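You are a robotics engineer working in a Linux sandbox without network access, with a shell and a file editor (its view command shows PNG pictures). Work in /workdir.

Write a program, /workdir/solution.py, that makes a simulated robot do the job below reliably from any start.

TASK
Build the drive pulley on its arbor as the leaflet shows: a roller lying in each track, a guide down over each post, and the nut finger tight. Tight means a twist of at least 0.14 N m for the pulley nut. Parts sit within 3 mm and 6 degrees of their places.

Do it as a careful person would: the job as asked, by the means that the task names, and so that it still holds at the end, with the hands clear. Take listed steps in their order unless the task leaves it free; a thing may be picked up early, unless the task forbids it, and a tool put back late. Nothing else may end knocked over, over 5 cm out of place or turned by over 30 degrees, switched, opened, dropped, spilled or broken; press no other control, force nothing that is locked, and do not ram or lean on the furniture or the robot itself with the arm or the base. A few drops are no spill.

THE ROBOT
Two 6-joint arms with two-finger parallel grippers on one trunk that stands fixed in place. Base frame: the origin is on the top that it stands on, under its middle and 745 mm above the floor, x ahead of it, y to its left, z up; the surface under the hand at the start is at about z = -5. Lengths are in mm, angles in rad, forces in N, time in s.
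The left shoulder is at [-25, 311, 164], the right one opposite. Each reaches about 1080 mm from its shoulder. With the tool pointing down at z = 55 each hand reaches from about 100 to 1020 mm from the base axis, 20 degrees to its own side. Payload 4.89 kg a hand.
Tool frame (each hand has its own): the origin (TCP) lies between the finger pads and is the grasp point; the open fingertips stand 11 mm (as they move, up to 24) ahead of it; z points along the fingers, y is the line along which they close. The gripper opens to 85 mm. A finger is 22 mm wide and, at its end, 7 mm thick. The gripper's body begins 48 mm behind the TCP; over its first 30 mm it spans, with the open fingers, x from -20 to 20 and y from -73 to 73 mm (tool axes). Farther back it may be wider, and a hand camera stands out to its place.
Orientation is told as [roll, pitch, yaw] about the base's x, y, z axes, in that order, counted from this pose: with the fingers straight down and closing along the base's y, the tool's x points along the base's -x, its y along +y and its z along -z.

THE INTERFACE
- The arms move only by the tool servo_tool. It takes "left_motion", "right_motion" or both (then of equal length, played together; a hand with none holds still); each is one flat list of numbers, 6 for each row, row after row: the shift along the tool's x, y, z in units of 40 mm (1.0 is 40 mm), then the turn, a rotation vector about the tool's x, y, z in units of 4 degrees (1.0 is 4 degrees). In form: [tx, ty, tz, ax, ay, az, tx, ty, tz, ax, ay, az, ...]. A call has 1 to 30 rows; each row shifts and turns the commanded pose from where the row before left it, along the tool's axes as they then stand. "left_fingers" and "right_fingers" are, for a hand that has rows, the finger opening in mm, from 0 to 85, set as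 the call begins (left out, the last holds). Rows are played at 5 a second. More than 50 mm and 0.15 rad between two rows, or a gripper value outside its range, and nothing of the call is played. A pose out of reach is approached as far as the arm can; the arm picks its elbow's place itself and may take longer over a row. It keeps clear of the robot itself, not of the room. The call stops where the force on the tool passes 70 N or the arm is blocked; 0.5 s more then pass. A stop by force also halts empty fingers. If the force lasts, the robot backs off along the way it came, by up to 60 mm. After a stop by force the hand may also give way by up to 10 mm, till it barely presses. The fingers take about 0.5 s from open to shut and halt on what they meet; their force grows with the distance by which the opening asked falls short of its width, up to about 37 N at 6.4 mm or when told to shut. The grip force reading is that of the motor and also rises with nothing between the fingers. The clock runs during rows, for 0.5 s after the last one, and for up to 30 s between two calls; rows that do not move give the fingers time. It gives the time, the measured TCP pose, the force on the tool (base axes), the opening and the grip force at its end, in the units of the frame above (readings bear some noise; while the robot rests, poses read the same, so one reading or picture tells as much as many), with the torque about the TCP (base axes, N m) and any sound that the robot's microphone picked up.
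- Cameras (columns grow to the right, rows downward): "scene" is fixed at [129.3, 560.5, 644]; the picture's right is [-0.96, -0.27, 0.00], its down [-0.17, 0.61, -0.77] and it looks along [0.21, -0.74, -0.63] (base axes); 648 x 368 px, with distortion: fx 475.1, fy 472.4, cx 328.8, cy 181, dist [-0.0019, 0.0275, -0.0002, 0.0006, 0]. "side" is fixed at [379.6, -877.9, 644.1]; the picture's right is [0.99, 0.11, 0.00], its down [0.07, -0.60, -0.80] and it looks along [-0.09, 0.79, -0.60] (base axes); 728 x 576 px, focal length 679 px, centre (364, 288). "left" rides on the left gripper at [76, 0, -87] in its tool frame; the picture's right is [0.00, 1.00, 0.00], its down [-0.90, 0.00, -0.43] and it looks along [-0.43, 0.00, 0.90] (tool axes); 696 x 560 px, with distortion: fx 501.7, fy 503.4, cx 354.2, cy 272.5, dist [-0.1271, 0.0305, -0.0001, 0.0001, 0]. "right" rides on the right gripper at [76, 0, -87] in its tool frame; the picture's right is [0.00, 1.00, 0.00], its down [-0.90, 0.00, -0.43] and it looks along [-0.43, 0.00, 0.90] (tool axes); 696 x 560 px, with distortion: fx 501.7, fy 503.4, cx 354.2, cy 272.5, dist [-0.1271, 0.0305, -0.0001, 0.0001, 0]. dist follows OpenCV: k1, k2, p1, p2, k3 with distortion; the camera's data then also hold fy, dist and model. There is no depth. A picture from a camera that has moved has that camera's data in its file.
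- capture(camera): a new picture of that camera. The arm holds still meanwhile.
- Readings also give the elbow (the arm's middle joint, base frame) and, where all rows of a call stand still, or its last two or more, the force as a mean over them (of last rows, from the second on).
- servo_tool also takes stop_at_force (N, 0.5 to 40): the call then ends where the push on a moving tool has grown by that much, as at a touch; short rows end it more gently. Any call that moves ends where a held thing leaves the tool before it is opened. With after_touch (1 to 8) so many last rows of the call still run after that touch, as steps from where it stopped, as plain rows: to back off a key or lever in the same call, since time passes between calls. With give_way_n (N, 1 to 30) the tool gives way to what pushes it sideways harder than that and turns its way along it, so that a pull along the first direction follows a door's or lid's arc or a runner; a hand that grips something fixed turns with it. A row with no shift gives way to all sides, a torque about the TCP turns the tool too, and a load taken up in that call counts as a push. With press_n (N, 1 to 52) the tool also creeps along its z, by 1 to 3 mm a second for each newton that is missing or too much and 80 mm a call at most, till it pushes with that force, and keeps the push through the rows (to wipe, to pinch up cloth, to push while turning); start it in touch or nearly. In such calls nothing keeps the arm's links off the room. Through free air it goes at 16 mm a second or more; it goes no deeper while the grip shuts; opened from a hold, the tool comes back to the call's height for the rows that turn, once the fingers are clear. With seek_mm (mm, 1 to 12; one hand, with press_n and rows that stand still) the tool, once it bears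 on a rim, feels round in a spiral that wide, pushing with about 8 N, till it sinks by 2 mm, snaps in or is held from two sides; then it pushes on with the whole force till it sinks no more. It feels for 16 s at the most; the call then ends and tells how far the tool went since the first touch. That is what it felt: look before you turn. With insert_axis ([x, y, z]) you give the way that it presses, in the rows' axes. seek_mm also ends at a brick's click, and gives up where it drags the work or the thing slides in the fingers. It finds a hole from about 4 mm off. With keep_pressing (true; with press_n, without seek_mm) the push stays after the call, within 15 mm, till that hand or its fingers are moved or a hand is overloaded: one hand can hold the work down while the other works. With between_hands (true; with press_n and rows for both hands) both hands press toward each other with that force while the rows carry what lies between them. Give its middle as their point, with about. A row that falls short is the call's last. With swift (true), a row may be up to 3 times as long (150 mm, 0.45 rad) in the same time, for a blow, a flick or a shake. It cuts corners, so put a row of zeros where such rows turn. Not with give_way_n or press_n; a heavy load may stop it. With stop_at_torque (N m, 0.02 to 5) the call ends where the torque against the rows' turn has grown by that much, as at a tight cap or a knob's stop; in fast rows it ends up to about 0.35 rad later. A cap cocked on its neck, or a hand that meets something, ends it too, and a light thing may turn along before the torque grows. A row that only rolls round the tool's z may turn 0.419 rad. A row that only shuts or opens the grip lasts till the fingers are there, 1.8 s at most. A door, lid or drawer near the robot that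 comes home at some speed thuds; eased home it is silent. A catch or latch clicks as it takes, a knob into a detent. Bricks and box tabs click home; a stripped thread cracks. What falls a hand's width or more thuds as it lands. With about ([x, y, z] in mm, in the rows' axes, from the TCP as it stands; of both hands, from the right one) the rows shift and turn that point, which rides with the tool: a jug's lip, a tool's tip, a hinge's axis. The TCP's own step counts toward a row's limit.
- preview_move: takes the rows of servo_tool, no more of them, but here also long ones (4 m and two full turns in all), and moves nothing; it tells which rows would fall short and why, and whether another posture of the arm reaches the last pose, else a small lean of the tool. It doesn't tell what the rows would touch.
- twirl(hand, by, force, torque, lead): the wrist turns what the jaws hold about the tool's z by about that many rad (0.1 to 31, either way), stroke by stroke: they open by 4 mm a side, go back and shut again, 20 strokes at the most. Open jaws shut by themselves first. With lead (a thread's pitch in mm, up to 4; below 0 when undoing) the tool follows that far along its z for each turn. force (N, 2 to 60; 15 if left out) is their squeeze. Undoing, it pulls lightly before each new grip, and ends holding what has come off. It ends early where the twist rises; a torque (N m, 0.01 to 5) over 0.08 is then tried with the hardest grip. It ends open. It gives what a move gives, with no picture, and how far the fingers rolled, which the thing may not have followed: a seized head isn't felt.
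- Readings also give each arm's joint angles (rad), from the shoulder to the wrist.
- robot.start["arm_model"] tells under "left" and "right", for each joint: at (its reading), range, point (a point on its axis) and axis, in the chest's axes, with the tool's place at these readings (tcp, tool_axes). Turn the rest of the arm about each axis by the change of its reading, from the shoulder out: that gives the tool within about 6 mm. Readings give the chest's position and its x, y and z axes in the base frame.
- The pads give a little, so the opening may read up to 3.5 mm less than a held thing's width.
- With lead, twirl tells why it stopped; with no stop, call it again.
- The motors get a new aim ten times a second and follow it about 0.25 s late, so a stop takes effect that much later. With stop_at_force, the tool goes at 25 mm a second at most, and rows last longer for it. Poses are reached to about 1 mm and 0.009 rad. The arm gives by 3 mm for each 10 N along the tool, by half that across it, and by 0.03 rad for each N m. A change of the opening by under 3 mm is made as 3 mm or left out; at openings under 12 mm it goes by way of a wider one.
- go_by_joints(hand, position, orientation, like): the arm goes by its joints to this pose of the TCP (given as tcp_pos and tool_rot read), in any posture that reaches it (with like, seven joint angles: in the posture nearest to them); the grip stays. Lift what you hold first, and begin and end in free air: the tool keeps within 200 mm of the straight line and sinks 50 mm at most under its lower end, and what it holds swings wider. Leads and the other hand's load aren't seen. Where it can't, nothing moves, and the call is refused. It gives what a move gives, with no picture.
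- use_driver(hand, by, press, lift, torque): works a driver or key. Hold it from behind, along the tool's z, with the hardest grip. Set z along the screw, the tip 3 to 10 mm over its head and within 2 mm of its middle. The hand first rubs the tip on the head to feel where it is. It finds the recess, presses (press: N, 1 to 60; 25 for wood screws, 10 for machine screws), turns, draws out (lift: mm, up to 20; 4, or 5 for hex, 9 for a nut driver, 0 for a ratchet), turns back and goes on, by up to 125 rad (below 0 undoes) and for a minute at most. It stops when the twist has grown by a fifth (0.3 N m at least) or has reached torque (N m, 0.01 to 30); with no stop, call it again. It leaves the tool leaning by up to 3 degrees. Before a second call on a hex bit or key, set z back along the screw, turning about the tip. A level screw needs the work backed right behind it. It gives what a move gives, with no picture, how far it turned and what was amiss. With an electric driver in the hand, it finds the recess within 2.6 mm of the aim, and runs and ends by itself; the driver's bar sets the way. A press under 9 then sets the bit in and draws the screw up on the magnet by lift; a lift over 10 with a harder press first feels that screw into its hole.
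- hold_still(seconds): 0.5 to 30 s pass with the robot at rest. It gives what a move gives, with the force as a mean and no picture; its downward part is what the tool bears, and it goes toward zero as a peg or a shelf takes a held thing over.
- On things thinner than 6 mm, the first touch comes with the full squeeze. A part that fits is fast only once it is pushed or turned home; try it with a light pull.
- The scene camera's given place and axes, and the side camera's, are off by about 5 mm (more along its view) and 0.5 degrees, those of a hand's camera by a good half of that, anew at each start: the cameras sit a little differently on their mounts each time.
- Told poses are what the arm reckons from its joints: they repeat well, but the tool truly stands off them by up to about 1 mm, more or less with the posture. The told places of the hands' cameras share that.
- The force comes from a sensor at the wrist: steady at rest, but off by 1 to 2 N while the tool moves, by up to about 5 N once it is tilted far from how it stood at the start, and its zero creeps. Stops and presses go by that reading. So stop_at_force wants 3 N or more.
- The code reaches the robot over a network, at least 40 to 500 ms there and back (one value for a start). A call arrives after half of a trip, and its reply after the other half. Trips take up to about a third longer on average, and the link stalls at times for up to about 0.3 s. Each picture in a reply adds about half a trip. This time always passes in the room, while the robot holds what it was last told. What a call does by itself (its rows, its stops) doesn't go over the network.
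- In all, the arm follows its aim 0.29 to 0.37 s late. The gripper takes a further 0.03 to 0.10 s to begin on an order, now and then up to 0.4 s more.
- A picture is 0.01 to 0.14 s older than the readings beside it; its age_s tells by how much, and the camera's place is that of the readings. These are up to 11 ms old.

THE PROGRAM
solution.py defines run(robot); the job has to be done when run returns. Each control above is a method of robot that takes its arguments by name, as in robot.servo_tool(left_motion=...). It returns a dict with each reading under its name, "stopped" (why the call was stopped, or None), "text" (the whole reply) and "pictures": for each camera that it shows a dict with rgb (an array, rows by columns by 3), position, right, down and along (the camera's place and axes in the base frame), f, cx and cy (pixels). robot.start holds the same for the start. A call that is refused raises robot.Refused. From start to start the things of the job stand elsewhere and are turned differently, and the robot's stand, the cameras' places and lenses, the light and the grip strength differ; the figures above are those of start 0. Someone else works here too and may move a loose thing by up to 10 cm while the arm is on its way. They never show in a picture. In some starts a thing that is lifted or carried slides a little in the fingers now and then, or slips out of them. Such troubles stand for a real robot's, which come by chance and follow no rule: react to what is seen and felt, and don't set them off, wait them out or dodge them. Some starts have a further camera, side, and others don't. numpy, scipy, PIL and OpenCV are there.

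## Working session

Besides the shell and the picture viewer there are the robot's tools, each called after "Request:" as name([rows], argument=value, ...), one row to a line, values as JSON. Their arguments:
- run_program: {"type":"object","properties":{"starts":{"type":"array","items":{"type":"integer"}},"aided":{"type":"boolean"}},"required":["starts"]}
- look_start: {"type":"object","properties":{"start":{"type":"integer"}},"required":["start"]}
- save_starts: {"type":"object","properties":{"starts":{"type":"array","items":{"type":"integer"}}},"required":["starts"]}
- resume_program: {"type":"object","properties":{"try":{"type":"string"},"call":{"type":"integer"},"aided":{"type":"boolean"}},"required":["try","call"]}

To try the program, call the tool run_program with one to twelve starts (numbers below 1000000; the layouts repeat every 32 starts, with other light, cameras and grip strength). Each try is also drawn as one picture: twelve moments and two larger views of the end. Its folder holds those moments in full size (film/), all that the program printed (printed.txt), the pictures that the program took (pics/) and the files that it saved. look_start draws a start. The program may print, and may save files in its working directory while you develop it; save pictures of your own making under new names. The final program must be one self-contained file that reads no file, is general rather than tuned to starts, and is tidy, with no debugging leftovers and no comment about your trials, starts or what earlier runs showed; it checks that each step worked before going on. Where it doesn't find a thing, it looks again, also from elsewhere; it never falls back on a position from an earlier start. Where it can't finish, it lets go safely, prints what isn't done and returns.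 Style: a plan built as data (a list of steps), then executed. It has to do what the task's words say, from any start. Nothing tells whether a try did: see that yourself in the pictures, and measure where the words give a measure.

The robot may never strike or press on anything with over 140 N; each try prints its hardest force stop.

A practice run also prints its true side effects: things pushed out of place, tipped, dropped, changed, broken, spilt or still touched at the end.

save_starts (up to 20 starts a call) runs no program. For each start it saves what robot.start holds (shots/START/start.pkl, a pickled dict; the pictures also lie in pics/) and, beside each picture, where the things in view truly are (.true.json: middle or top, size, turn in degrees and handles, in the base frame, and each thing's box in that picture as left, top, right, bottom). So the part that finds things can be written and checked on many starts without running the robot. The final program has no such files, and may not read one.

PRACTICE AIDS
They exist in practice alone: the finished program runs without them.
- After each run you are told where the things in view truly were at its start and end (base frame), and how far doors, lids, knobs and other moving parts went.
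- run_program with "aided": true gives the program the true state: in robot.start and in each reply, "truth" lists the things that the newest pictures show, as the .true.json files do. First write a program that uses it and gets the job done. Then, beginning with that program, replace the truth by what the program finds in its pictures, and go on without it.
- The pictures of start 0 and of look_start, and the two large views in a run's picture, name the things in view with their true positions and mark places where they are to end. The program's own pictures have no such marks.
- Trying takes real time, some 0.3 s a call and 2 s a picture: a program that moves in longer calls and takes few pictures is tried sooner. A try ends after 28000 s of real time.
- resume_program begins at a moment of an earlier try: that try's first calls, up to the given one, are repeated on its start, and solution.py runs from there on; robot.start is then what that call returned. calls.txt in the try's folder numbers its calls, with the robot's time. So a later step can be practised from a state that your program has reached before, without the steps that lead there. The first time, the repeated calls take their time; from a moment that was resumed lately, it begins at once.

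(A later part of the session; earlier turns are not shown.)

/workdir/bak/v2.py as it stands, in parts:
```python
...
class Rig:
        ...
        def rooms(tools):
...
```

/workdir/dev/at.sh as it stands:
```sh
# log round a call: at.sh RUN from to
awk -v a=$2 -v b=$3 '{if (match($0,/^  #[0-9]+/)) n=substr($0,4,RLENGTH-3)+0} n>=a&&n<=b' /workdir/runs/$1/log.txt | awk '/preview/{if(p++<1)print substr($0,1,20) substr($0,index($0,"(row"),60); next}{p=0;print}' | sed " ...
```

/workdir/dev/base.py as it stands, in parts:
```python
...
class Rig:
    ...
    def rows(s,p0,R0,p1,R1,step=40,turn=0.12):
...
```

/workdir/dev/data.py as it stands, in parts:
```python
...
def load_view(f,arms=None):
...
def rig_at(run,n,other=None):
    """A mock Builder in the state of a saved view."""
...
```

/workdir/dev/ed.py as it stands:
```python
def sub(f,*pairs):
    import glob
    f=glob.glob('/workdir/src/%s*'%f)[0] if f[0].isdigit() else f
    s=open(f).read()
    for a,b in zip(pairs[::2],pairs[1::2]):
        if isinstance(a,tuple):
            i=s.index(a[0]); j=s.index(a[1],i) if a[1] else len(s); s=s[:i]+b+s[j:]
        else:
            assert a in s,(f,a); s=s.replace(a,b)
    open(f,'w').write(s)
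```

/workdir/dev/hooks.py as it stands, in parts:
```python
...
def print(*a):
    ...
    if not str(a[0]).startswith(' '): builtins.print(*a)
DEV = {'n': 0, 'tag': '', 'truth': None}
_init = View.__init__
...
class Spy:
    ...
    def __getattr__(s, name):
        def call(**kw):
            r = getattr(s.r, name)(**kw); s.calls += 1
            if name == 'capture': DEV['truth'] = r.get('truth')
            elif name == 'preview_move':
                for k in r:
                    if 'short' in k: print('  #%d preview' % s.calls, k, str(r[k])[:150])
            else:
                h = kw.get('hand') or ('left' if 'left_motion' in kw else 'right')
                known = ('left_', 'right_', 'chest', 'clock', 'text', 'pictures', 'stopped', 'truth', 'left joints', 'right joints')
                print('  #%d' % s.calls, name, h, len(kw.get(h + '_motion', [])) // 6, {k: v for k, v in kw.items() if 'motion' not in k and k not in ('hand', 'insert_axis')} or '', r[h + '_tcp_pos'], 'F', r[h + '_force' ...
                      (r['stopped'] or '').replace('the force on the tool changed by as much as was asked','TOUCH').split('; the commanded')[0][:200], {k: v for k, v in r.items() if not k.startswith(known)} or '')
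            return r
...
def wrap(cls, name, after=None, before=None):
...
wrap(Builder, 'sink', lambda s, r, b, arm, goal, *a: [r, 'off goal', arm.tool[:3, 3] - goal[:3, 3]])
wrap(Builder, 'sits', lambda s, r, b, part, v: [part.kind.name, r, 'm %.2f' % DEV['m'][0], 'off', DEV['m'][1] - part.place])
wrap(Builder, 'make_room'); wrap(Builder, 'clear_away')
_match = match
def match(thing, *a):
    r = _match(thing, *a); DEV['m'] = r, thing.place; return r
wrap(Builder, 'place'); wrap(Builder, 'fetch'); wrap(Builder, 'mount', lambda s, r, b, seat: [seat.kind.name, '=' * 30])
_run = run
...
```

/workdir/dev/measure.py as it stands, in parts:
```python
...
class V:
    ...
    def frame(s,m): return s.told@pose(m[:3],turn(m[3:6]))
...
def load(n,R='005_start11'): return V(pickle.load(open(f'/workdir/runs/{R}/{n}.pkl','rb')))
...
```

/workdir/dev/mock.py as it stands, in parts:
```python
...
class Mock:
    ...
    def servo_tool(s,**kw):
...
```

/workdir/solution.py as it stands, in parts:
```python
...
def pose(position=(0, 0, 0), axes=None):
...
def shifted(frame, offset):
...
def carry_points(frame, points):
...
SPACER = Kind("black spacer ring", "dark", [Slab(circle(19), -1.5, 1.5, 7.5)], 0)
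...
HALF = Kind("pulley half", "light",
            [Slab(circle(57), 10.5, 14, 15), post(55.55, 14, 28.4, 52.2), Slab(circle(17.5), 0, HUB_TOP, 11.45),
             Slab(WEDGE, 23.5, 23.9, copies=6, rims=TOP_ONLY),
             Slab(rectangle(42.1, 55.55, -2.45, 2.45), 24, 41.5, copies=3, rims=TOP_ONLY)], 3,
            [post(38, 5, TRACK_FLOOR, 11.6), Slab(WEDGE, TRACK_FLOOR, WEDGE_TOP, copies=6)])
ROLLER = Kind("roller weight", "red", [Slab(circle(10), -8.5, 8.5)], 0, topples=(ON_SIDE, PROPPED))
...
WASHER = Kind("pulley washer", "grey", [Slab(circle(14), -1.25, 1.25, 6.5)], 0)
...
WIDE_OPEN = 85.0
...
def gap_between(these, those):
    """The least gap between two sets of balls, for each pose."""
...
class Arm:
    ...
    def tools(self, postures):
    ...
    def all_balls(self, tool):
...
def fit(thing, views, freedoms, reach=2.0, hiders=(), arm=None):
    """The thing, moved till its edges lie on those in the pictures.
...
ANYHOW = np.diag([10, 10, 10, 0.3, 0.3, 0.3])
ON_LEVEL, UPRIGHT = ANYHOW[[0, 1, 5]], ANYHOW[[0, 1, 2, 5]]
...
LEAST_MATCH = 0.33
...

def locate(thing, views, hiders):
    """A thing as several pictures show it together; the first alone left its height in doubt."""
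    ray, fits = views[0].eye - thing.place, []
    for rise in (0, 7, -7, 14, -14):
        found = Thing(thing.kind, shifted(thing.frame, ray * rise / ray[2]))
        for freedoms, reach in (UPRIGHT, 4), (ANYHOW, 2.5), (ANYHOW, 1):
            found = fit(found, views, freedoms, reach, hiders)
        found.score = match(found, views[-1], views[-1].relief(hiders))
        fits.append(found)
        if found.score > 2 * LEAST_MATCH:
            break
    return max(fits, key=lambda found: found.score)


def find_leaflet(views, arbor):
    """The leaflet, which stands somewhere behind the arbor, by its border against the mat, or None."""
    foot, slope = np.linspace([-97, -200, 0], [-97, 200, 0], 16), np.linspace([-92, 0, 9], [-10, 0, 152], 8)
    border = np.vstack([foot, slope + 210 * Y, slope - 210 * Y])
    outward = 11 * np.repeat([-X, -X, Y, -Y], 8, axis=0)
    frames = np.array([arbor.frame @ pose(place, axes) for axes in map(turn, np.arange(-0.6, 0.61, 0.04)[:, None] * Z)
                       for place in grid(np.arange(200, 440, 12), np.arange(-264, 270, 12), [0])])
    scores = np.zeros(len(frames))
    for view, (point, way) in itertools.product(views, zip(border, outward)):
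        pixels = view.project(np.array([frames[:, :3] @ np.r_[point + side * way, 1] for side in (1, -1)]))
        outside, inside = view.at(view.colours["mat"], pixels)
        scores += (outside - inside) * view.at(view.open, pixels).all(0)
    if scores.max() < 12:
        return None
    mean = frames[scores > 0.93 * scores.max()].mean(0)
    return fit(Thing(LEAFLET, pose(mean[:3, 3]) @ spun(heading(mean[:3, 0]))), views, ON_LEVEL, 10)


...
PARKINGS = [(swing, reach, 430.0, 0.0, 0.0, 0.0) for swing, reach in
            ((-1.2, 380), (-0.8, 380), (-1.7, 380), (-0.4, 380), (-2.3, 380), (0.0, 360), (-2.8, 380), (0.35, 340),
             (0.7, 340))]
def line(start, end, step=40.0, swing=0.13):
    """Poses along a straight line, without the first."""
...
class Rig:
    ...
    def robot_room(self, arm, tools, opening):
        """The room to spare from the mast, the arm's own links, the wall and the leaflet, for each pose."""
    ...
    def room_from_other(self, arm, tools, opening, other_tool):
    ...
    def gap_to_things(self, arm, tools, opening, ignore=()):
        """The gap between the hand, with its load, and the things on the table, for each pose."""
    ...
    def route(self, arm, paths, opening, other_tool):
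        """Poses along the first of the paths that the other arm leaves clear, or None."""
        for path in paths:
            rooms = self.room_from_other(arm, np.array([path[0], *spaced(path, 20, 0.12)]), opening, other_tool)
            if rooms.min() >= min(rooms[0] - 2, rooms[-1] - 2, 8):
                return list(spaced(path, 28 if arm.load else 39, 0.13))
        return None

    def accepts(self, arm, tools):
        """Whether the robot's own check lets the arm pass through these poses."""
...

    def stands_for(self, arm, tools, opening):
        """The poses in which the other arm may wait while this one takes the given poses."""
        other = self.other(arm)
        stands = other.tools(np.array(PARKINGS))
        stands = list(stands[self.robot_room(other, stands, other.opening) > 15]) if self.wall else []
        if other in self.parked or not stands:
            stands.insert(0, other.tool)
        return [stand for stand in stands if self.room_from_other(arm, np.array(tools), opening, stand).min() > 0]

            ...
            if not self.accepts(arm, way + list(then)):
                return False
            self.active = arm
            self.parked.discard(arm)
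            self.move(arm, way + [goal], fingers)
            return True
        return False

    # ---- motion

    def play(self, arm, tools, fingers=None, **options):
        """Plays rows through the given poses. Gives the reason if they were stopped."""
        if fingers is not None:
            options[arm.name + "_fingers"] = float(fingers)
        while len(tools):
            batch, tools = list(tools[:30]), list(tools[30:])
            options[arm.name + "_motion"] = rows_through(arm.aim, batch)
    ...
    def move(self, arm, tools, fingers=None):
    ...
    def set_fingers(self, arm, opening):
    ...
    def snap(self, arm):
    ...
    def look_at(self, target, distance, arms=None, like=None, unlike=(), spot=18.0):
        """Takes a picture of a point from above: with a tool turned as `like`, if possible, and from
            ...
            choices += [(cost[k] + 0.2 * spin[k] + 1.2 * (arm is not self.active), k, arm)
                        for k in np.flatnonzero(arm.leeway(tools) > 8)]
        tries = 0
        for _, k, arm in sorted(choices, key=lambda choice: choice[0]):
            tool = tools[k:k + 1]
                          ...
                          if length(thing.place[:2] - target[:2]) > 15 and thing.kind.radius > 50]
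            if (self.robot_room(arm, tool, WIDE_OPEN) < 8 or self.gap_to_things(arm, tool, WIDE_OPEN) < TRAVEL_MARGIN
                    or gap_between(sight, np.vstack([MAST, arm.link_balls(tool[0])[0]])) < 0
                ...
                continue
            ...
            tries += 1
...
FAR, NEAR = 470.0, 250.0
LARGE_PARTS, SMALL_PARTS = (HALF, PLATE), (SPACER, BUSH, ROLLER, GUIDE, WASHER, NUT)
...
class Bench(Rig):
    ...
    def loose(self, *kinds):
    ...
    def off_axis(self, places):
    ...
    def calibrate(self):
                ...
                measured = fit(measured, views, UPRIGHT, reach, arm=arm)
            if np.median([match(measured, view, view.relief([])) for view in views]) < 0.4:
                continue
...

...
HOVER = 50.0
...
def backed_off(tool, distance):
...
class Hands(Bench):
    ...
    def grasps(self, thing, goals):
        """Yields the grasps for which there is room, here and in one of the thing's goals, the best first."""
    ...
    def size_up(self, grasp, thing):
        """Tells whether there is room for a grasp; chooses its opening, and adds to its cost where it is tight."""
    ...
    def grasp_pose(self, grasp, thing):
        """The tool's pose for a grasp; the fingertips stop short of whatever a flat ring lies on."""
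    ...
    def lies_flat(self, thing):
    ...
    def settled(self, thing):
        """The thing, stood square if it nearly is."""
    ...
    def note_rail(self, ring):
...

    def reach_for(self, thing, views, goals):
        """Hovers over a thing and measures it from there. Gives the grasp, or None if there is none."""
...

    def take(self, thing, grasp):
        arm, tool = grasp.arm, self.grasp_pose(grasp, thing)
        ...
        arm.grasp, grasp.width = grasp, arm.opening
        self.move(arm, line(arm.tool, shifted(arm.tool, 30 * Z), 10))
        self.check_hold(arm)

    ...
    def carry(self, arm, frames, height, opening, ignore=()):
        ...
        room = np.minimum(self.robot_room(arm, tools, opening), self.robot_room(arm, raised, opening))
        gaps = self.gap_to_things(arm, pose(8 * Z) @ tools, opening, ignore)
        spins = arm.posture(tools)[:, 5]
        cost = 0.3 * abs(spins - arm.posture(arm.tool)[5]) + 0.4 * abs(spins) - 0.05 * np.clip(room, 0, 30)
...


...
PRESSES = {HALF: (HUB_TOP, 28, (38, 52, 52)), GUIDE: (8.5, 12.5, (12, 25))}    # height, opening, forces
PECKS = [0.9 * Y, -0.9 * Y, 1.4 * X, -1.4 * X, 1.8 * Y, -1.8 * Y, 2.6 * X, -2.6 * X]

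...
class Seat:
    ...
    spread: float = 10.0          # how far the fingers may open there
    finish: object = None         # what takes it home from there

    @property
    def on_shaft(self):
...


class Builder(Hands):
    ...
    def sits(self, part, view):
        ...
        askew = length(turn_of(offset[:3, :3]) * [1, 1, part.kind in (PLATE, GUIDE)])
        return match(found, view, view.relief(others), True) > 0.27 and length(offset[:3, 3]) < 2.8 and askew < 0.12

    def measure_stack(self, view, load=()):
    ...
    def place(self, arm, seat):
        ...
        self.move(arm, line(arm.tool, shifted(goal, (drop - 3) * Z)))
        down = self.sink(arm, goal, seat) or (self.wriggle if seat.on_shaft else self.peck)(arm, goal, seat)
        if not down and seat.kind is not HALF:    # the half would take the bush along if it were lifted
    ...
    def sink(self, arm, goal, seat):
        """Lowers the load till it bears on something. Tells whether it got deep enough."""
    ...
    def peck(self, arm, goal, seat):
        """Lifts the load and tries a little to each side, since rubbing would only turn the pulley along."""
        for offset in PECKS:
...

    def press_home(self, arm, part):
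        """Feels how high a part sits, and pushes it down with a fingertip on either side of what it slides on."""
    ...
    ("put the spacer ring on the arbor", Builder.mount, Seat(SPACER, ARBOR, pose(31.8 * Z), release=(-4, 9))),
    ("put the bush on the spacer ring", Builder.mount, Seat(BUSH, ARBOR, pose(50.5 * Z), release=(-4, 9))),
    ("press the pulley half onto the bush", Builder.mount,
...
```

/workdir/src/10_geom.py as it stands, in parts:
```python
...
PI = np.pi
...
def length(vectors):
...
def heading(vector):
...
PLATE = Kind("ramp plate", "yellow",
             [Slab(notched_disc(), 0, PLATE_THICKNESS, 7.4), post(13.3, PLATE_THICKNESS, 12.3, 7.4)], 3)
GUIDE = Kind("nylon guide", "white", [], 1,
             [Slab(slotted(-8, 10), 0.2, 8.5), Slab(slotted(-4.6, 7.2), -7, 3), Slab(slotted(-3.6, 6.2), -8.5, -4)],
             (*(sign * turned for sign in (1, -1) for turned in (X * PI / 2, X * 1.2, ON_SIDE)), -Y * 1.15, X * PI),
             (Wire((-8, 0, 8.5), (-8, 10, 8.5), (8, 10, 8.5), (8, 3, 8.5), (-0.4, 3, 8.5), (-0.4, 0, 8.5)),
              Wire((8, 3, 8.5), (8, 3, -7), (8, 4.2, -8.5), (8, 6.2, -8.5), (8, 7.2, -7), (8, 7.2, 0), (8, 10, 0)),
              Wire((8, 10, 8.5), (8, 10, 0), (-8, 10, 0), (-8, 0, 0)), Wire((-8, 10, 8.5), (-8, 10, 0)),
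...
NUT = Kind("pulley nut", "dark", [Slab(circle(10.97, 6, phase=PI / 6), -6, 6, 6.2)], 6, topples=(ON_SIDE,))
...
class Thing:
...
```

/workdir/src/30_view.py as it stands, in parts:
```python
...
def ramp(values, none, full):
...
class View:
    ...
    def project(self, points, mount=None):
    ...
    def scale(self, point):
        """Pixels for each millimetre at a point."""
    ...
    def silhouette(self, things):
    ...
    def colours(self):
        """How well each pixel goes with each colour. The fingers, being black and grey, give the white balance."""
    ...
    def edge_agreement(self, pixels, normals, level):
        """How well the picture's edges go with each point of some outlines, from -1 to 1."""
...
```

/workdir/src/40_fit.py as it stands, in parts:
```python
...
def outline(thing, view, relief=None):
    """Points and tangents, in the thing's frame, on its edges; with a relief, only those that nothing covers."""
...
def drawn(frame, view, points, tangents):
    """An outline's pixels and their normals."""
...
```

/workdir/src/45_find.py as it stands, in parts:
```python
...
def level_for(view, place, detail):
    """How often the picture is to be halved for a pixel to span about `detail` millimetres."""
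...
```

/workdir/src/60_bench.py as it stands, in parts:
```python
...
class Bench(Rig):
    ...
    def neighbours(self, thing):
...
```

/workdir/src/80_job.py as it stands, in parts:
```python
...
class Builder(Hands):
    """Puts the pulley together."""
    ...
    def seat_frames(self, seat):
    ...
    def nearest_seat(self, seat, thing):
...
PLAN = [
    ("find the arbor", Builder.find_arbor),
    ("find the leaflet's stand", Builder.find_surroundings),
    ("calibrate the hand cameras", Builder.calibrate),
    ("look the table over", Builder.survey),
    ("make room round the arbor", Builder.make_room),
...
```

View /tmp/a.png

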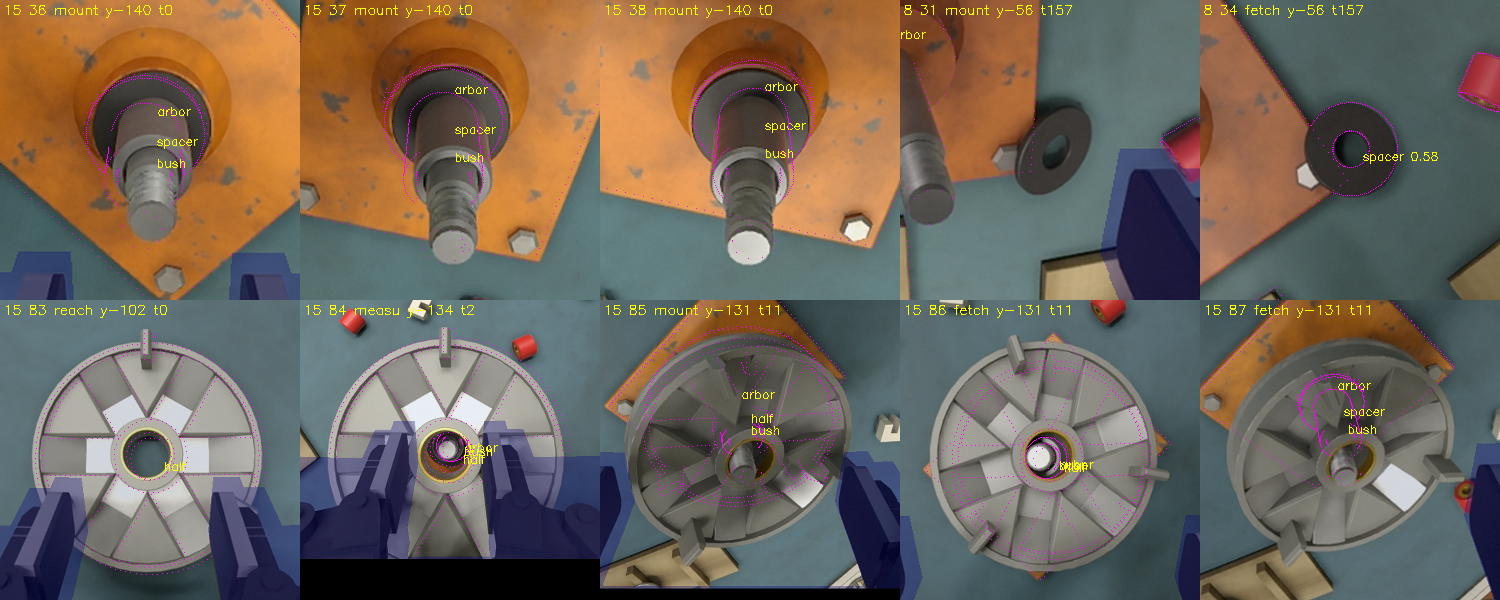

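```bash
cd /workdir/dev; cat > /tmp/p.py <<'E'
from ed import sub
sub('45',('def match(','def resting_frames'),'''@dataclass
class Evidence:
    """What a picture shows of a thing that is supposed to be there."""
    edges: float = 0.0           # how well its edges show on the whole
    all_round: float = 0.0       # the same, judged mostly by its worst sides
    standing_out: float = 0.0    # by its colour
    in_sight: float = 0.0


def evidence(thing, view, hiders):
    kind, relief = thing.kind, view.relief(hiders)
    points, tangents = outline(thing, view, relief)
    free, covered = view.open & (relief < thing.top), view.silhouette([thing])
    around = cv2.dilate(np.uint8(covered), None, iterations=int(2 + 3 * view.scale(thing.place))) > covered
    if len(points) < 12 or not (covered & free).any() or not (around & free).any():
        return Evidence()
    pixels, normals = drawn(thing.frame, view, points, tangents)
    agreement = view.edge_agreement(pixels[None], normals, level_for(view, thing.place, 0.35 + kind.radius / 250))[0]
    sectors = heading((pixels - view.project(thing.place)).T) // (PI / 4)
    by_sector = np.sort([agreement[sectors == sector].mean() for sector in np.unique(sectors)])
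    colour = view.colours[kind.colour]
    return Evidence(agreement.mean(), np.average(by_sector, weights=[3, 4, 3, 2, 1, 1, 1, 1, 1][:len(by_sector)]),
                    colour[covered & free].mean() - 0.7 * colour[around & free].mean(),
                    min(len(points) / len(outline(thing, view)[0]), len(by_sector) / 8))


def match(thing, view, hiders):
    """How surely a picture shows a thing that was not known to be there, from 0 to 1."""
    seen = evidence(thing, view, hiders)
    doubt = ramp(seen.in_sight, 0.2, 0.8) if thing.kind.radius > 50 else ramp(seen.in_sight, 0.4, 0.9)
    return float(seen.all_round * ramp(seen.standing_out, -0.1, 0.6) * doubt)


''','match(thing, view, view.relief(near))','match(thing, view, near)')
E
./py /tmp/p.py; cat > s1.py <<'E'
from data import *
import collections
R=collections.defaultdict(list)
seats=[s[2] for s in PLAN if len(s)>2]
for f in sorted(glob.glob('/workdir/runs/02[45]_*/v*.pkl')):
    d=pickle.load(open(f,'rb'))
    if d['tag'] not in('mount','clear_away'): continue
    b,arm,v=rig_at(f.split('/')[3],int(f[-7:-4])); st=[t for t in b.things if t.seat]
    for t,s in zip(st,seats): t.seat=s
    cases=[st[-1]] if st else []
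    if d['tag']=='clear_away': cases=[t for t in st if t.kind in(PLATE,GUIDE,NUT)]
    if len(st)<len(seats): s=seats[len(st)]; cases.append(Thing(s.kind,b.seat_frames(s)[0],seat=s))
    for part in cases:
        others,seat=b.neighbours(part),b.nearest_seat(part.seat,part)
        found=fit(Thing(part.kind,seat),[v],0.3*ON_LEVEL,2,others); e=evidence(found,v,others)
        true=any(t['name']==part.kind.name and length(np.array(t['centre'][:2])-seat[:2,3])<4 and abs(t['foot_top_z'][0]-found.foot)<4 for t in d['truth'])
        R[part.kind.name,true].append((e.edges,e.all_round,e.standing_out,e.in_sight,length(found.place-seat[:3,3])))
pickle.dump(dict(R),open('/tmp/R.pkl','wb'))
for k in sorted(R):
    a=np.sort(np.array(R[k]),0); a=a[:4] if k[1] else a[::-1][:4]
    print(k,len(R[k]),'edges',a[:,0],'round',a[:,1],'col',a[:,2],'sight',a[:2,3],'off %.1f'%np.max(np.array(R[k])[:,4]))
E
./py s1.py
```

```text
('black spacer ring', False) 2 edges [0.42 0.42] round [0.19 0.14] col [ 0. -0.] sight [0.74 0.69] off 1.5
('black spacer ring', True) 18 edges [0.6  0.76 0.83 0.85] round [0.2  0.44 0.72 0.8 ] col [0.57 0.6  0.68 0.79] sight [0.58 0.66] off 2.5
('nylon guide', False) 59 edges [0.33 0.25 0.25 0.22] round [0.22 0.17 0.17 0.15] col [0.18 0.18 0.16 0.14] sight [1. 1.] off 1.9
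('nylon guide', True) 92 edges [0.33 0.34 0.67 0.71] round [0.03 0.24 0.6  0.64] col [0.38 0.4  0.44 0.44] sight [0.69 0.7 ] off 2.5
('pulley half', False) 25 edges [0.14 0.13 0.07 0.05] round [0.06 0.05 0.01 0.01] col [0.4  0.38 0.04 0.04] sight [0.93 0.92] off 0.6
('pulley half', True) 15 edges [0.68 0.7  0.7  0.71] round [0.62 0.64 0.65 0.65] col [0.52 0.8  0.85 0.87] sight [0.77 0.8 ] off 0.8
('pulley nut', False) 12 edges [0.18 0.18 0.16 0.15] round [0.09 0.09 0.07 0.07] col [0.53 0.51 0.51 0.51] sight [0.86 0.86] off 0.8
('pulley nut', True) 24 edges [0.52 0.53 0.55 0.56] round [0.49 0.49 0.52 0.52] col [0.59 0.59 0.6  0.61] sight [0.84 0.85] off 0.9
('pulley washer', False) 12 edges [0.71 0.69 0.68 0.68] round [0.55 0.55 0.54 0.5 ] col [0.06 0.06 0.05 0.05] sight [0.83 0.83] off 0.8
('pulley washer', True) 12 edges [0.7  0.8  0.8  0.81] round [0.65 0.76 0.76 0.77] col [0.85 0.89 0.9  0.9 ] sight [0.75 0.76] off 1.0
('ramp plate', False) 17 edges [0.43 0.42 0.41 0.41] round [0.37 0.36 0.35 0.34] col [0.03 0.03 0.02 0.01] sight [0.91 0.9 ] off 0.5
('ramp plate', True) 27 edges [0.78 0.79 0.79 0.81] round [0.72 0.73 0.74 0.74] col [0.86 0.86 0.86 0.87] sight [0.46 0.46] off 0.8
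('roller weight', False) 116 edges [0.83 0.82 0.82 0.79] round [0.73 0.67 0.63 0.62] col [0.93 0.92 0.92 0.91] sight [0.83 0.83] off 2.4
('roller weight', True) 100 edges [0.4  0.45 0.49 0.5 ] round [0.   0.02 0.07 0.12] col [0.66 0.68 0.7  0.7 ] sight [0.5 0.5] off 1.7
('steel bush', False) 15 edges [0.11 0.08 0.05 0.05] round [0.09 0.05 0.04 0.01] col [0.34 0.32 0.31 0.31] sight [0.66 0.66] off 1.0
('steel bush', True) 28 edges [-0.16 -0.1   0.24  0.26] round [-0.23 -0.15  0.17  0.2 ] col [0.01 0.04 0.05 0.06] sight [0.33 0.38] off 1.2
```

```bash
cd /workdir/dev; cat > /tmp/t.py <<'E'
from data import *
for r in sorted(glob.glob('/workdir/runs/02[45]_*')):
    last=None
    for f in sorted(glob.glob(r+'/v*.pkl')):
        d=pickle.load(open(f,'rb'))
        if sum(s for k,F,s in d['things'])==9 and d['tag']=='mount' and last is None: last=d
    if last:
        a=[t for t in last['truth'] if t['name']=='arbor'] or [t for t in last['truth'] if 'half' in t['name']]; c=np.array(a[0]['centre'])
        print(r[-11:],a[0]['name'],[(round(float(length((t['centre']-c)[:2])),1),int(t['centre'][2]-last['table']),int((t['yaw']-np.degrees(heading(t['centre']-c)))%180)) for t in last['truth'] if 'weight' in t['name'] and length(t['centre']-c)<60])
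E
./py /tmp/t.py
```

```text
/024_start0 pulley half [(28.6, 56, 88), (28.3, 56, 91), (28.2, 56, 90), (27.8, 56, 91), (29.4, 56, 89), (27.3, 56, 90)]
/024_start3 pulley half [(28.6, 56, 89), (28.5, 56, 90), (28.4, 56, 91), (26.6, 56, 91), (28.3, 56, 89), (28.3, 56, 89)]
/024_start5 pulley half [(28.3, 56, 89), (28.3, 56, 91), (27.9, 56, 89), (26.9, 56, 88), (27.9, 56, 88), (28.9, 56, 88)]
/024_start6 pulley half [(28.6, 56, 91), (28.0, 56, 87), (28.0, 56, 90), (27.3, 56, 91), (27.5, 56, 89), (28.1, 56, 90)]
025_start11 pulley half [(28.5, 56, 92), (28.4, 56, 91), (27.3, 56, 90), (26.9, 56, 91), (28.4, 56, 91), (27.0, 56, 89)]
025_start14 pulley half [(28.2, 56, 92), (27.1, 56, 90), (28.3, 56, 91), (28.0, 56, 89), (29.2, 56, 88), (26.8, 56, 91)]
025_start20 pulley half [(27.0, 56, 92), (28.7, 56, 92), (28.3, 56, 87), (27.3, 56, 90), (28.0, 56, 88), (28.3, 56, 89)]
025_start23 pulley half [(28.2, 56, 90), (27.6, 56, 91), (28.2, 56, 89), (28.6, 56, 89), (27.6, 56, 91), (27.7, 56, 89)]
025_start24 pulley half [(26.9, 56, 90), (27.8, 56, 90), (28.3, 56, 91), (28.4, 56, 92), (27.3, 56, 91), (27.3, 56, 88)]
025_start25 pulley half [(27.0, 56, 87), (28.3, 56, 90), (26.8, 56, 90), (28.0, 56, 91), (29.1, 56, 90), (28.0, 56, 89)]
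025_start28 pulley half [(27.6, 57, 90), (28.9, 56, 89), (27.9, 57, 89), (27.6, 56, 91), (27.9, 56, 88), (28.2, 57, 90)]
025_start30 pulley half [(26.9, 56, 92), (27.9, 56, 89), (28.2, 56, 90), (27.2, 56, 92), (27.7, 56, 88), (27.6, 56, 90)]
/025_start4 pulley half [(27.7, 57, 89), (28.1, 56, 90), (28.0, 56, 89), (28.6, 57, 91), (28.2, 57, 92), (28.8, 57, 88)]
/025_start7 pulley half [(27.7, 56, 89), (28.5, 56, 89), (27.7, 56, 90), (27.5, 56, 89), (27.2, 56, 90), (29.0, 56, 91)]
```

```bash
cd /workdir/dev; sh at.sh 025_start23 428 546 210 | cut -c1-210; sh at.sh 025_start7 610 615 330 | cut -c1-330; grep -c 'preview' ../runs/025_start23/log.txt; sh at.sh 025_start23 688 712 150 | grep -v '#'
```

```text
  #430 right 7  [-253.6, -672.7, 353.6] F [-0.2, 0.8, -1.0] o 85.3  
  #432 left 25 {'left': 85.0} [176.2, -371.7, 143.4] F [-1.4, 0.7, -1.4] o 85.3  
  view 92 left fetch
 > study guide[ 146 -372    6]0.89
  #435 left 6 {'left': 34.0} [189.5, -360.1, 65.4] F [-2.2, 0.5, -1.7] o 34.4  
  view 93 left reach_for
 > reach_for nylon guide [ 145.82 -371.74    6.09] moved [-0.08  0.13  0.03] [-0.1  0.7  0. ] foot 0.7 m 0.69 ('left', (15.1), 34, array([-0., -0., -1.]))
  #438 left 3 {'left': 34.0} [177.8, -363.5, 49.5] F [-1.6, 1.1, -1.7] o 34.4  
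  #439 left 10 {'saf': 5.0} [160.4, -368.1, 25.6] F [-1.4, 0.9, -1.9] o 34.4  
  #440 left 3 {'left': 13.0} [160.5, -368.1, 25.6] F [-1.8, 0.9, -1.7] o 20.0  
  #441 left 3  [160.4, -368.2, 40.3] F [-1.9, 1.2, -2.3] o 20.0  {'left hand out of reach, approached as far as the arm can': "row 2 (row 2: the arm would meet the robot's body; short by 5.0 mm and 0.0 rad)"}
! #441 v93 take: the arm fell short
  #442 preview left (row 1: the arm would meet the robot's body; short by 13.0 m
  #535 left 24  [346.2, 114.2, 49.9] F [-2.6, 0.1, -2.7] o 20.0  
  view 94 left measure_hold
 > measure_hold [-0.17  0.03 -0.13] [ 0.2  0.  -0.2]
  #537 left 1  [344.7, 114.6, 40.3] F [-2.7, 0.4, -2.5] o 20.0  
  #538 left 10 {'saf': 4.0} [344.9, 114.8, 25.3] F [-2.2, 0.0, -1.6] o 20.0  10 : TOUCH 
  #539 left 3 {'left': 32.0} [344.9, 114.8, 25.2] F [-2.4, 0.0, -2.3] o 31.6  
  #540 left 6  [366.1, 93.1, 65.0] F [-2.6, 0.3, -3.1] o 31.6  
 > set_down
  #542 left 6 {'left': 85.0} [361.5, 109.9, 144.6] F [-1.9, 0.4, -2.2] o 85.3  
  view 95 left fetch
 > study guide[334 125   6]0.89
  #545 left 7 {'left': 34.0} [334.7, 124.6, 82.9] F [-0.4, 0.0, 0.1] o 34.4  
  view 96 left reach_for
! #546 v96 reach_for: the nylon guide is no longer as it was seen
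  #611 left 16 {'left': 85.0} [541.7, -345.6, 356.7] F [-0.2, 2.2, 1.7] o 85.2  
  view 121 left fetch
 > study washer[ 481 -270   14]0.97
  #614 right 10  [463.4, -454.0, 354.1] F [3.2, -41.7, 2.3] o 80.8  
! #614 v121 fetch: the arm fell short
Could not push a guide down over post 3: the arm fell short.
Not done: push a guide down over post 3; put the washer on; screw the nut on finger tight; clear the hands away and check the pulley.
wall 1134 views 121 calls 614
96
 > set_down
  view 121 right mount
 > measure_stack arbor [ 0.03 -0.16  0.  ] -0.0 pulley half [-0.5  -0.26  0.  ] 1.5 ramp plate [-0.05 -0.05  0.  ] 2.9
 > sits nylon guide False m 0.02 off [0.09 1.41 0.  ]
  view 122 right fetch
 > study guide[425  70   6]0.63
  view 123 right reach_for
 > reach_for nylon guide [423.11  69.3   -7.26] moved [ -1.41  -1.09 -12.78] [-4.4  8.8  1. ] foot -14.1 m 0.23 None
  view 124 right fetch
 > study
  view 125 right fetch
 > study nut[207 -32   4]0.76 guide[423  70   5]0.41
  view 126 right fetch
 > study
  view 127 right fetch
 > study washer[ 373 -239   13]0.95
  view 128 right fetch
 > study
```

```bash
cd /workdir/dev; cat > /tmp/p.py <<'E'
from ed import sub
sub('50',
'''            if rooms.min() >= min(rooms[0] - 2, rooms[-1] - 2, 8):''','''            if rooms[-1] > 0 and rooms.min() >= min(rooms[0] - 2, rooms[-1] - 2, 8):''',
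('    def stands_for(','    # ---- motion'),'''    def parkings(self, arm):
        stands = arm.tools(np.array(PARKINGS))
        return list(stands[self.robot_room(arm, stands, arm.opening) > 15]) if self.wall else []

    def stands_for(self, arm, tools, opening):
        """The poses in which the other arm may wait while this one takes the given poses."""
        other = self.other(arm)
        stands = self.parkings(other)
        if other in self.parked or not stands:
            stands.insert(0, other.tool)
        return [stand for stand in stands if self.room_from_other(arm, np.array(tools), opening, stand).min() > 0]

    def park(self, arm, stand):
        """Takes an arm to a pose in which it waits. Tells whether there was a way."""
        way = self.route(arm, self.paths(arm, stand, arm.opening), arm.opening, self.other(arm).tool)
        if way is None or not self.accepts(arm, way):
            return False
        self.move(arm, way)
        self.parked.add(arm)
        return True

    def travel(self, arm, goal, then=(), fingers=None, sight=None):
        """Goes to a pose, with room left for the poses that follow. Tells whether there was a way."""
        other = self.other(arm)
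        opening = arm.opening if fingers is None else fingers
        stands = [stand for stand in self.stands_for(arm, [goal, *then], opening)
                  if sight is None or gap_between(sight, other.all_balls(stand)) > 0]
        cramped = fingers is not None and self.gap_to_things(arm, arm.tool[None], fingers)[0] < 2
        paths, in_the_way = self.paths(arm, goal, arm.opening if cramped else opening), False
        for stand, paths in zip(stands, itertools.tee(paths, len(stands))):
            way = self.route(arm, paths, opening, stand)
            if way and (stand is other.tool or self.park(other, stand)):
                if not self.accepts(arm, way + list(then)):
                    return False
                self.active = arm
                self.parked.discard(arm)
                self.move(arm, way + [goal], None if cramped else fingers)
                if cramped:
                    self.set_fingers(arm, fingers)
                return True
            in_the_way = in_the_way or bool(way)
        return (in_the_way and arm not in self.parked and any(self.park(arm, stand) for stand in self.parkings(arm))
                and self.travel(arm, goal, then, fingers, sight))

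''',
'self.robot_room(arm, tool, WIDE_OPEN) < 8 or','self.robot_room(arm, tool, WIDE_OPEN) < 20 or')
sub('60','match(measured, view, view.relief([]))','match(measured, view, [])')
sub('45',('def locate(','def find_leaflet'),'''def locate(thing, views, hiders, table):
    """A thing as several pictures show it together; the first alone left its height and its tilt in doubt."""
    ray, fits = views[0].eye - thing.place, []
    for rise in (0, 7, -7, 14, -14, 21):
        found = Thing(thing.kind, shifted(thing.frame, ray * rise / ray[2]))
        for freedoms, reach in (UPRIGHT, 4), (ANYHOW, 2 + thing.kind.radius / 20), (ANYHOW, 1):
            found = fit(found, views, freedoms, reach, hiders)
        seen = evidence(found, views[-1], hiders)
        found.score = (seen.edges + seen.all_round) / 2 * ramp(seen.in_sight, 0.2, 0.5) * ramp(found.foot - table, -7, -3)
        fits.append(found)
        if found.score > 2 * LEAST_MATCH:
            break
    return max(fits, key=lambda found: found.score)


''')
sub('70',('    def reach_for(','    def take('),'''    def examine(self, thing, views):
        """Measures a thing in several pictures. Tells whether they bear it out."""
        others = self.neighbours(thing)
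        found = locate(thing, views, others, self.table)
        if found.score > LEAST_MATCH:
            thing.frame = fit(self.settled(found), views, UPRIGHT, 1, others).frame
        return found.score > LEAST_MATCH

    def reach_for(self, thing, views, goals):
        """Hovers over a thing and measures it from there. Gives the grasp, or None if there is none."""
        if thing.kind in self.astray:
            aside = self.look_at(thing.place, 0.8 * NEAR, unlike=[views[0].eye])
            views = views + [aside] if aside else views
            if not self.examine(thing, views):
                return None
        if thing.kind in (SPACER, WASHER) and not self.lies_flat(thing):
            self.note_rail(thing)
        for _ in range(3):
            self.settled(thing)
            for grasp in itertools.islice(self.grasps(thing, goals), 40):
                tool = self.grasp_pose(grasp, thing)
                if self.travel(grasp.arm, backed_off(tool, HOVER), [tool], grasp.opening):
                    break
            else:
                return None
            self.tried.append(tool)
            views = views + [self.snap(grasp.arm)]
            if not self.examine(thing, views):
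                return None
            if self.size_up(grasp, thing) and self.accepts(grasp.arm, [self.grasp_pose(grasp, thing)]):
                return grasp
        return None

''','''        self.move(arm, line(arm.tool, shifted(arm.tool, 30 * Z), 10))''','''        self.play(arm, line(arm.tool, shifted(arm.tool, 30 * Z), 10))''',
'''        gaps = self.gap_to_things(arm, pose(8 * Z) @ tools, opening, ignore)
''','''        gaps = np.min([self.gap_to_things(arm, pose(8 * Z) @ tools @ pose(-back * Z), opening, ignore)
                       for back in np.linspace(0, HOVER, 4)], axis=0)
''')
sub('80','''        return match(found, view, view.relief(others), True) > 0.27 and length(offset[:3, 3]) < 2.8 and askew < 0.12
''','''        seen, (edges, standing_out) = evidence(found, view, others), part.seat.signs
        return (seen.edges > edges and seen.standing_out > standing_out and seen.in_sight > 0.3
                and length(offset[:3, 3]) < 2.8 and askew < 0.12)
''','''    finish: object = None         # what takes it home from there
''','''    finish: object = None         # what takes it home from there
    signs: tuple = (0.35, 0.28)   # how well its edges and its colour show, at the least, once it sits
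''','pose(50.5 * Z), release=(-4, 9))','pose(50.5 * Z), release=(-4, 9), signs=(0.19, -1))',
'(self.wriggle if seat.on_shaft else self.peck)(arm, goal, seat)','(self.peck if seat.kind in PECKED else self.wriggle)(arm, goal, seat)',
'PECKS = [0.9 * Y, -0.9 * Y, 1.4 * X, -1.4 * X, 1.8 * Y, -1.8 * Y, 2.6 * X, -2.6 * X]','''PECKED = (HALF, ROLLER, GUIDE)    # rubbing these would wrest them from the fingers or turn the pulley along
PECKS = [(0, 0.9), (0, -0.9), (1.1, 0), (-1.1, 0), (0, 1.8), (0, -1.8), (2.3, 0), (-2.3, 0)]''',
('        """Lifts the load and tries a little','    def press_home'),'''        """Lifts the load and tries a little to each side."""
        for across, along in PECKS:
            aside = shifted(goal, across * np.cross(goal[:3, 1], Z) + along * goal[:3, 1])
            self.move(arm, [shifted(arm.aim, 5 * Z), shifted(aside, (arm.tool[2, 3] + 4 - goal[2, 3]) * Z)])
            if self.sink(arm, aside, seat):
                return True
        return False

''')
sub('/workdir/dev/hooks.py',('_match = match','wrap(Builder, \'place\')'),'''_evidence = evidence
def evidence(thing, *a):
    r = _evidence(thing, *a); DEV['m'] = r.edges, thing.place, r.standing_out; return r
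_locate = locate
def locate(thing, *a):
    r = _locate(thing, *a); DEV['m'] = r.score, r.place; print(' > locate', r.kind.name, r.place, 'up', r.frame[2, :3], '%.2f' % r.score); return r
''',"'m %.2f' % DEV['m'][0], 'off'","'m %.2f' % DEV['m'][0], 'c %.2f' % DEV['m'][2], 'off'",
"'truth': None}","'truth': None, 'm': (0, 0, 0), 'drops': {}}\nDROP = 0.0",
'''            r = getattr(s.r, name)(**kw); s.calls += 1
''','''            h = 'left' if 'left_motion' in kw else 'right'; arm = [a for a in DEV['rig'].arms if a.name == h][0]; rows = kw.get(h + '_motion', [])
            stage = sum(bool(t.seat) for t in DEV['rig'].things)
            if DROP and name == 'servo_tool' and arm.load and DEV['tag'] == 'place' and len(rows) > 36 and len(kw) == 1 and stage not in DEV['drops'] and DEV['drops'].setdefault(stage, np.random.rand() < DROP * (0.5 if arm.load.kind is ROLLER else 1)):
                n = len(rows) // 6; k = np.random.randint(max(1, n - 14), n - 3); m, f = h + '_motion', h + '_fingers'
                s.r.servo_tool(**{m: rows[:6 * k]}); r = s.r.servo_tool(**{m: rows[6 * k:6 * k + 18], f: arm.opening + 8})
                r = s.r.servo_tool(**{m: [0.] * 18, f: arm.opening - 7}); s.calls += 2; r['stopped'] = 'TEST DROP %s at r %.0f' % (arm.load.kind.name, DEV['rig'].off_axis(np.array(r[h + '_tcp_pos'])))
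            else: r = getattr(s.r, name)(**kw)
            s.calls += 1
''')
E
./py /tmp/p.py; cat > build.sh <<'E'
cd /workdir; cat src/*.py dev/hooks.py | sed "s/^DROP = .*/DROP = ${1:-0}/" > solution.py; python -c "import solution"; rm -rf __pycache__
E
cat > /tmp/t.py <<'E'
from data import *
import collections
R=collections.defaultdict(list); rng=np.random.default_rng(0)
for r in ['025_start%d'%k for k in (4,7,11,20,23)]:
  for f in sorted(glob.glob('/workdir/runs/%s/v*.pkl'%r)):
    d=pickle.load(open(f,'rb')); n=int(f[-7:-4])
    if d['tag']!='reach_for': continue
    b,arm,v=rig_at(r,n); v0=load_view(f[:-7]+'%03d.pkl'%(n-1))
    if v0.d['tag']=='reach_for': continue
    t=min(b.loose(*SMALL_PARTS,*LARGE_PARTS),key=lambda t:length(t.place-carry_points(v.tool,Z*72)))
    wrong=t.kind is GUIDE and any(x['tilt']>20 and length(x['centre']-t.place)<10 for x in d['truth']) and t.frame[2,2]>.9
    R[t.kind.name,'wrong' if wrong else 'ok'].append(locate(t,[v0,v],b.neighbours(t),b.table).score)
for k in sorted(R): print(k,np.sort(R[k])[:9])
E
./py /tmp/t.py
```

```text
('black spacer ring', 'ok') [0.73 0.81 0.83 0.89 0.89]
('nylon guide', 'ok') [0.28 0.71 0.76 0.76 0.79 0.8  0.8  0.8  0.8 ]
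('nylon guide', 'wrong') [0.29 0.3  0.31 0.36 0.37 0.37 0.39 0.48 0.48]
('pulley half', 'ok') [0.7  0.72 0.74 0.74 0.76 0.77 0.81 0.82]
('pulley nut', 'ok') [0.77 0.85 0.86]
('pulley washer', 'ok') [0.89 0.89 0.9 ]
('ramp plate', 'ok') [0.86 0.86 0.86 0.87 0.89 0.9 ]
('roller weight', 'ok') [0.   0.7  0.72 0.73 0.76 0.81 0.82 0.83 0.83]
('steel bush', 'ok') [0.7  0.73 0.74 0.75 0.77 0.78 0.8  0.82]
```

```bash
cd /workdir/dev; cat > /tmp/p.py <<'E'
from ed import sub
sub('45','LEAST_MATCH = 0.33','LEAST_MATCH, FAIR_MATCH, GOOD_MATCH = 0.33, 0.45, 0.68','found.score > 2 * LEAST_MATCH','found.score > GOOD_MATCH')
sub('70','found.score > LEAST_MATCH','found.score > FAIR_MATCH')
sub('80','''turns=1, push=7)) for k in range(3)],''','''turns=1, push=7, finish=Builder.press_home))
      for k in range(3)],''')
E
./py /tmp/p.py; sh build.sh 0.5
```

```text
(no output)
```

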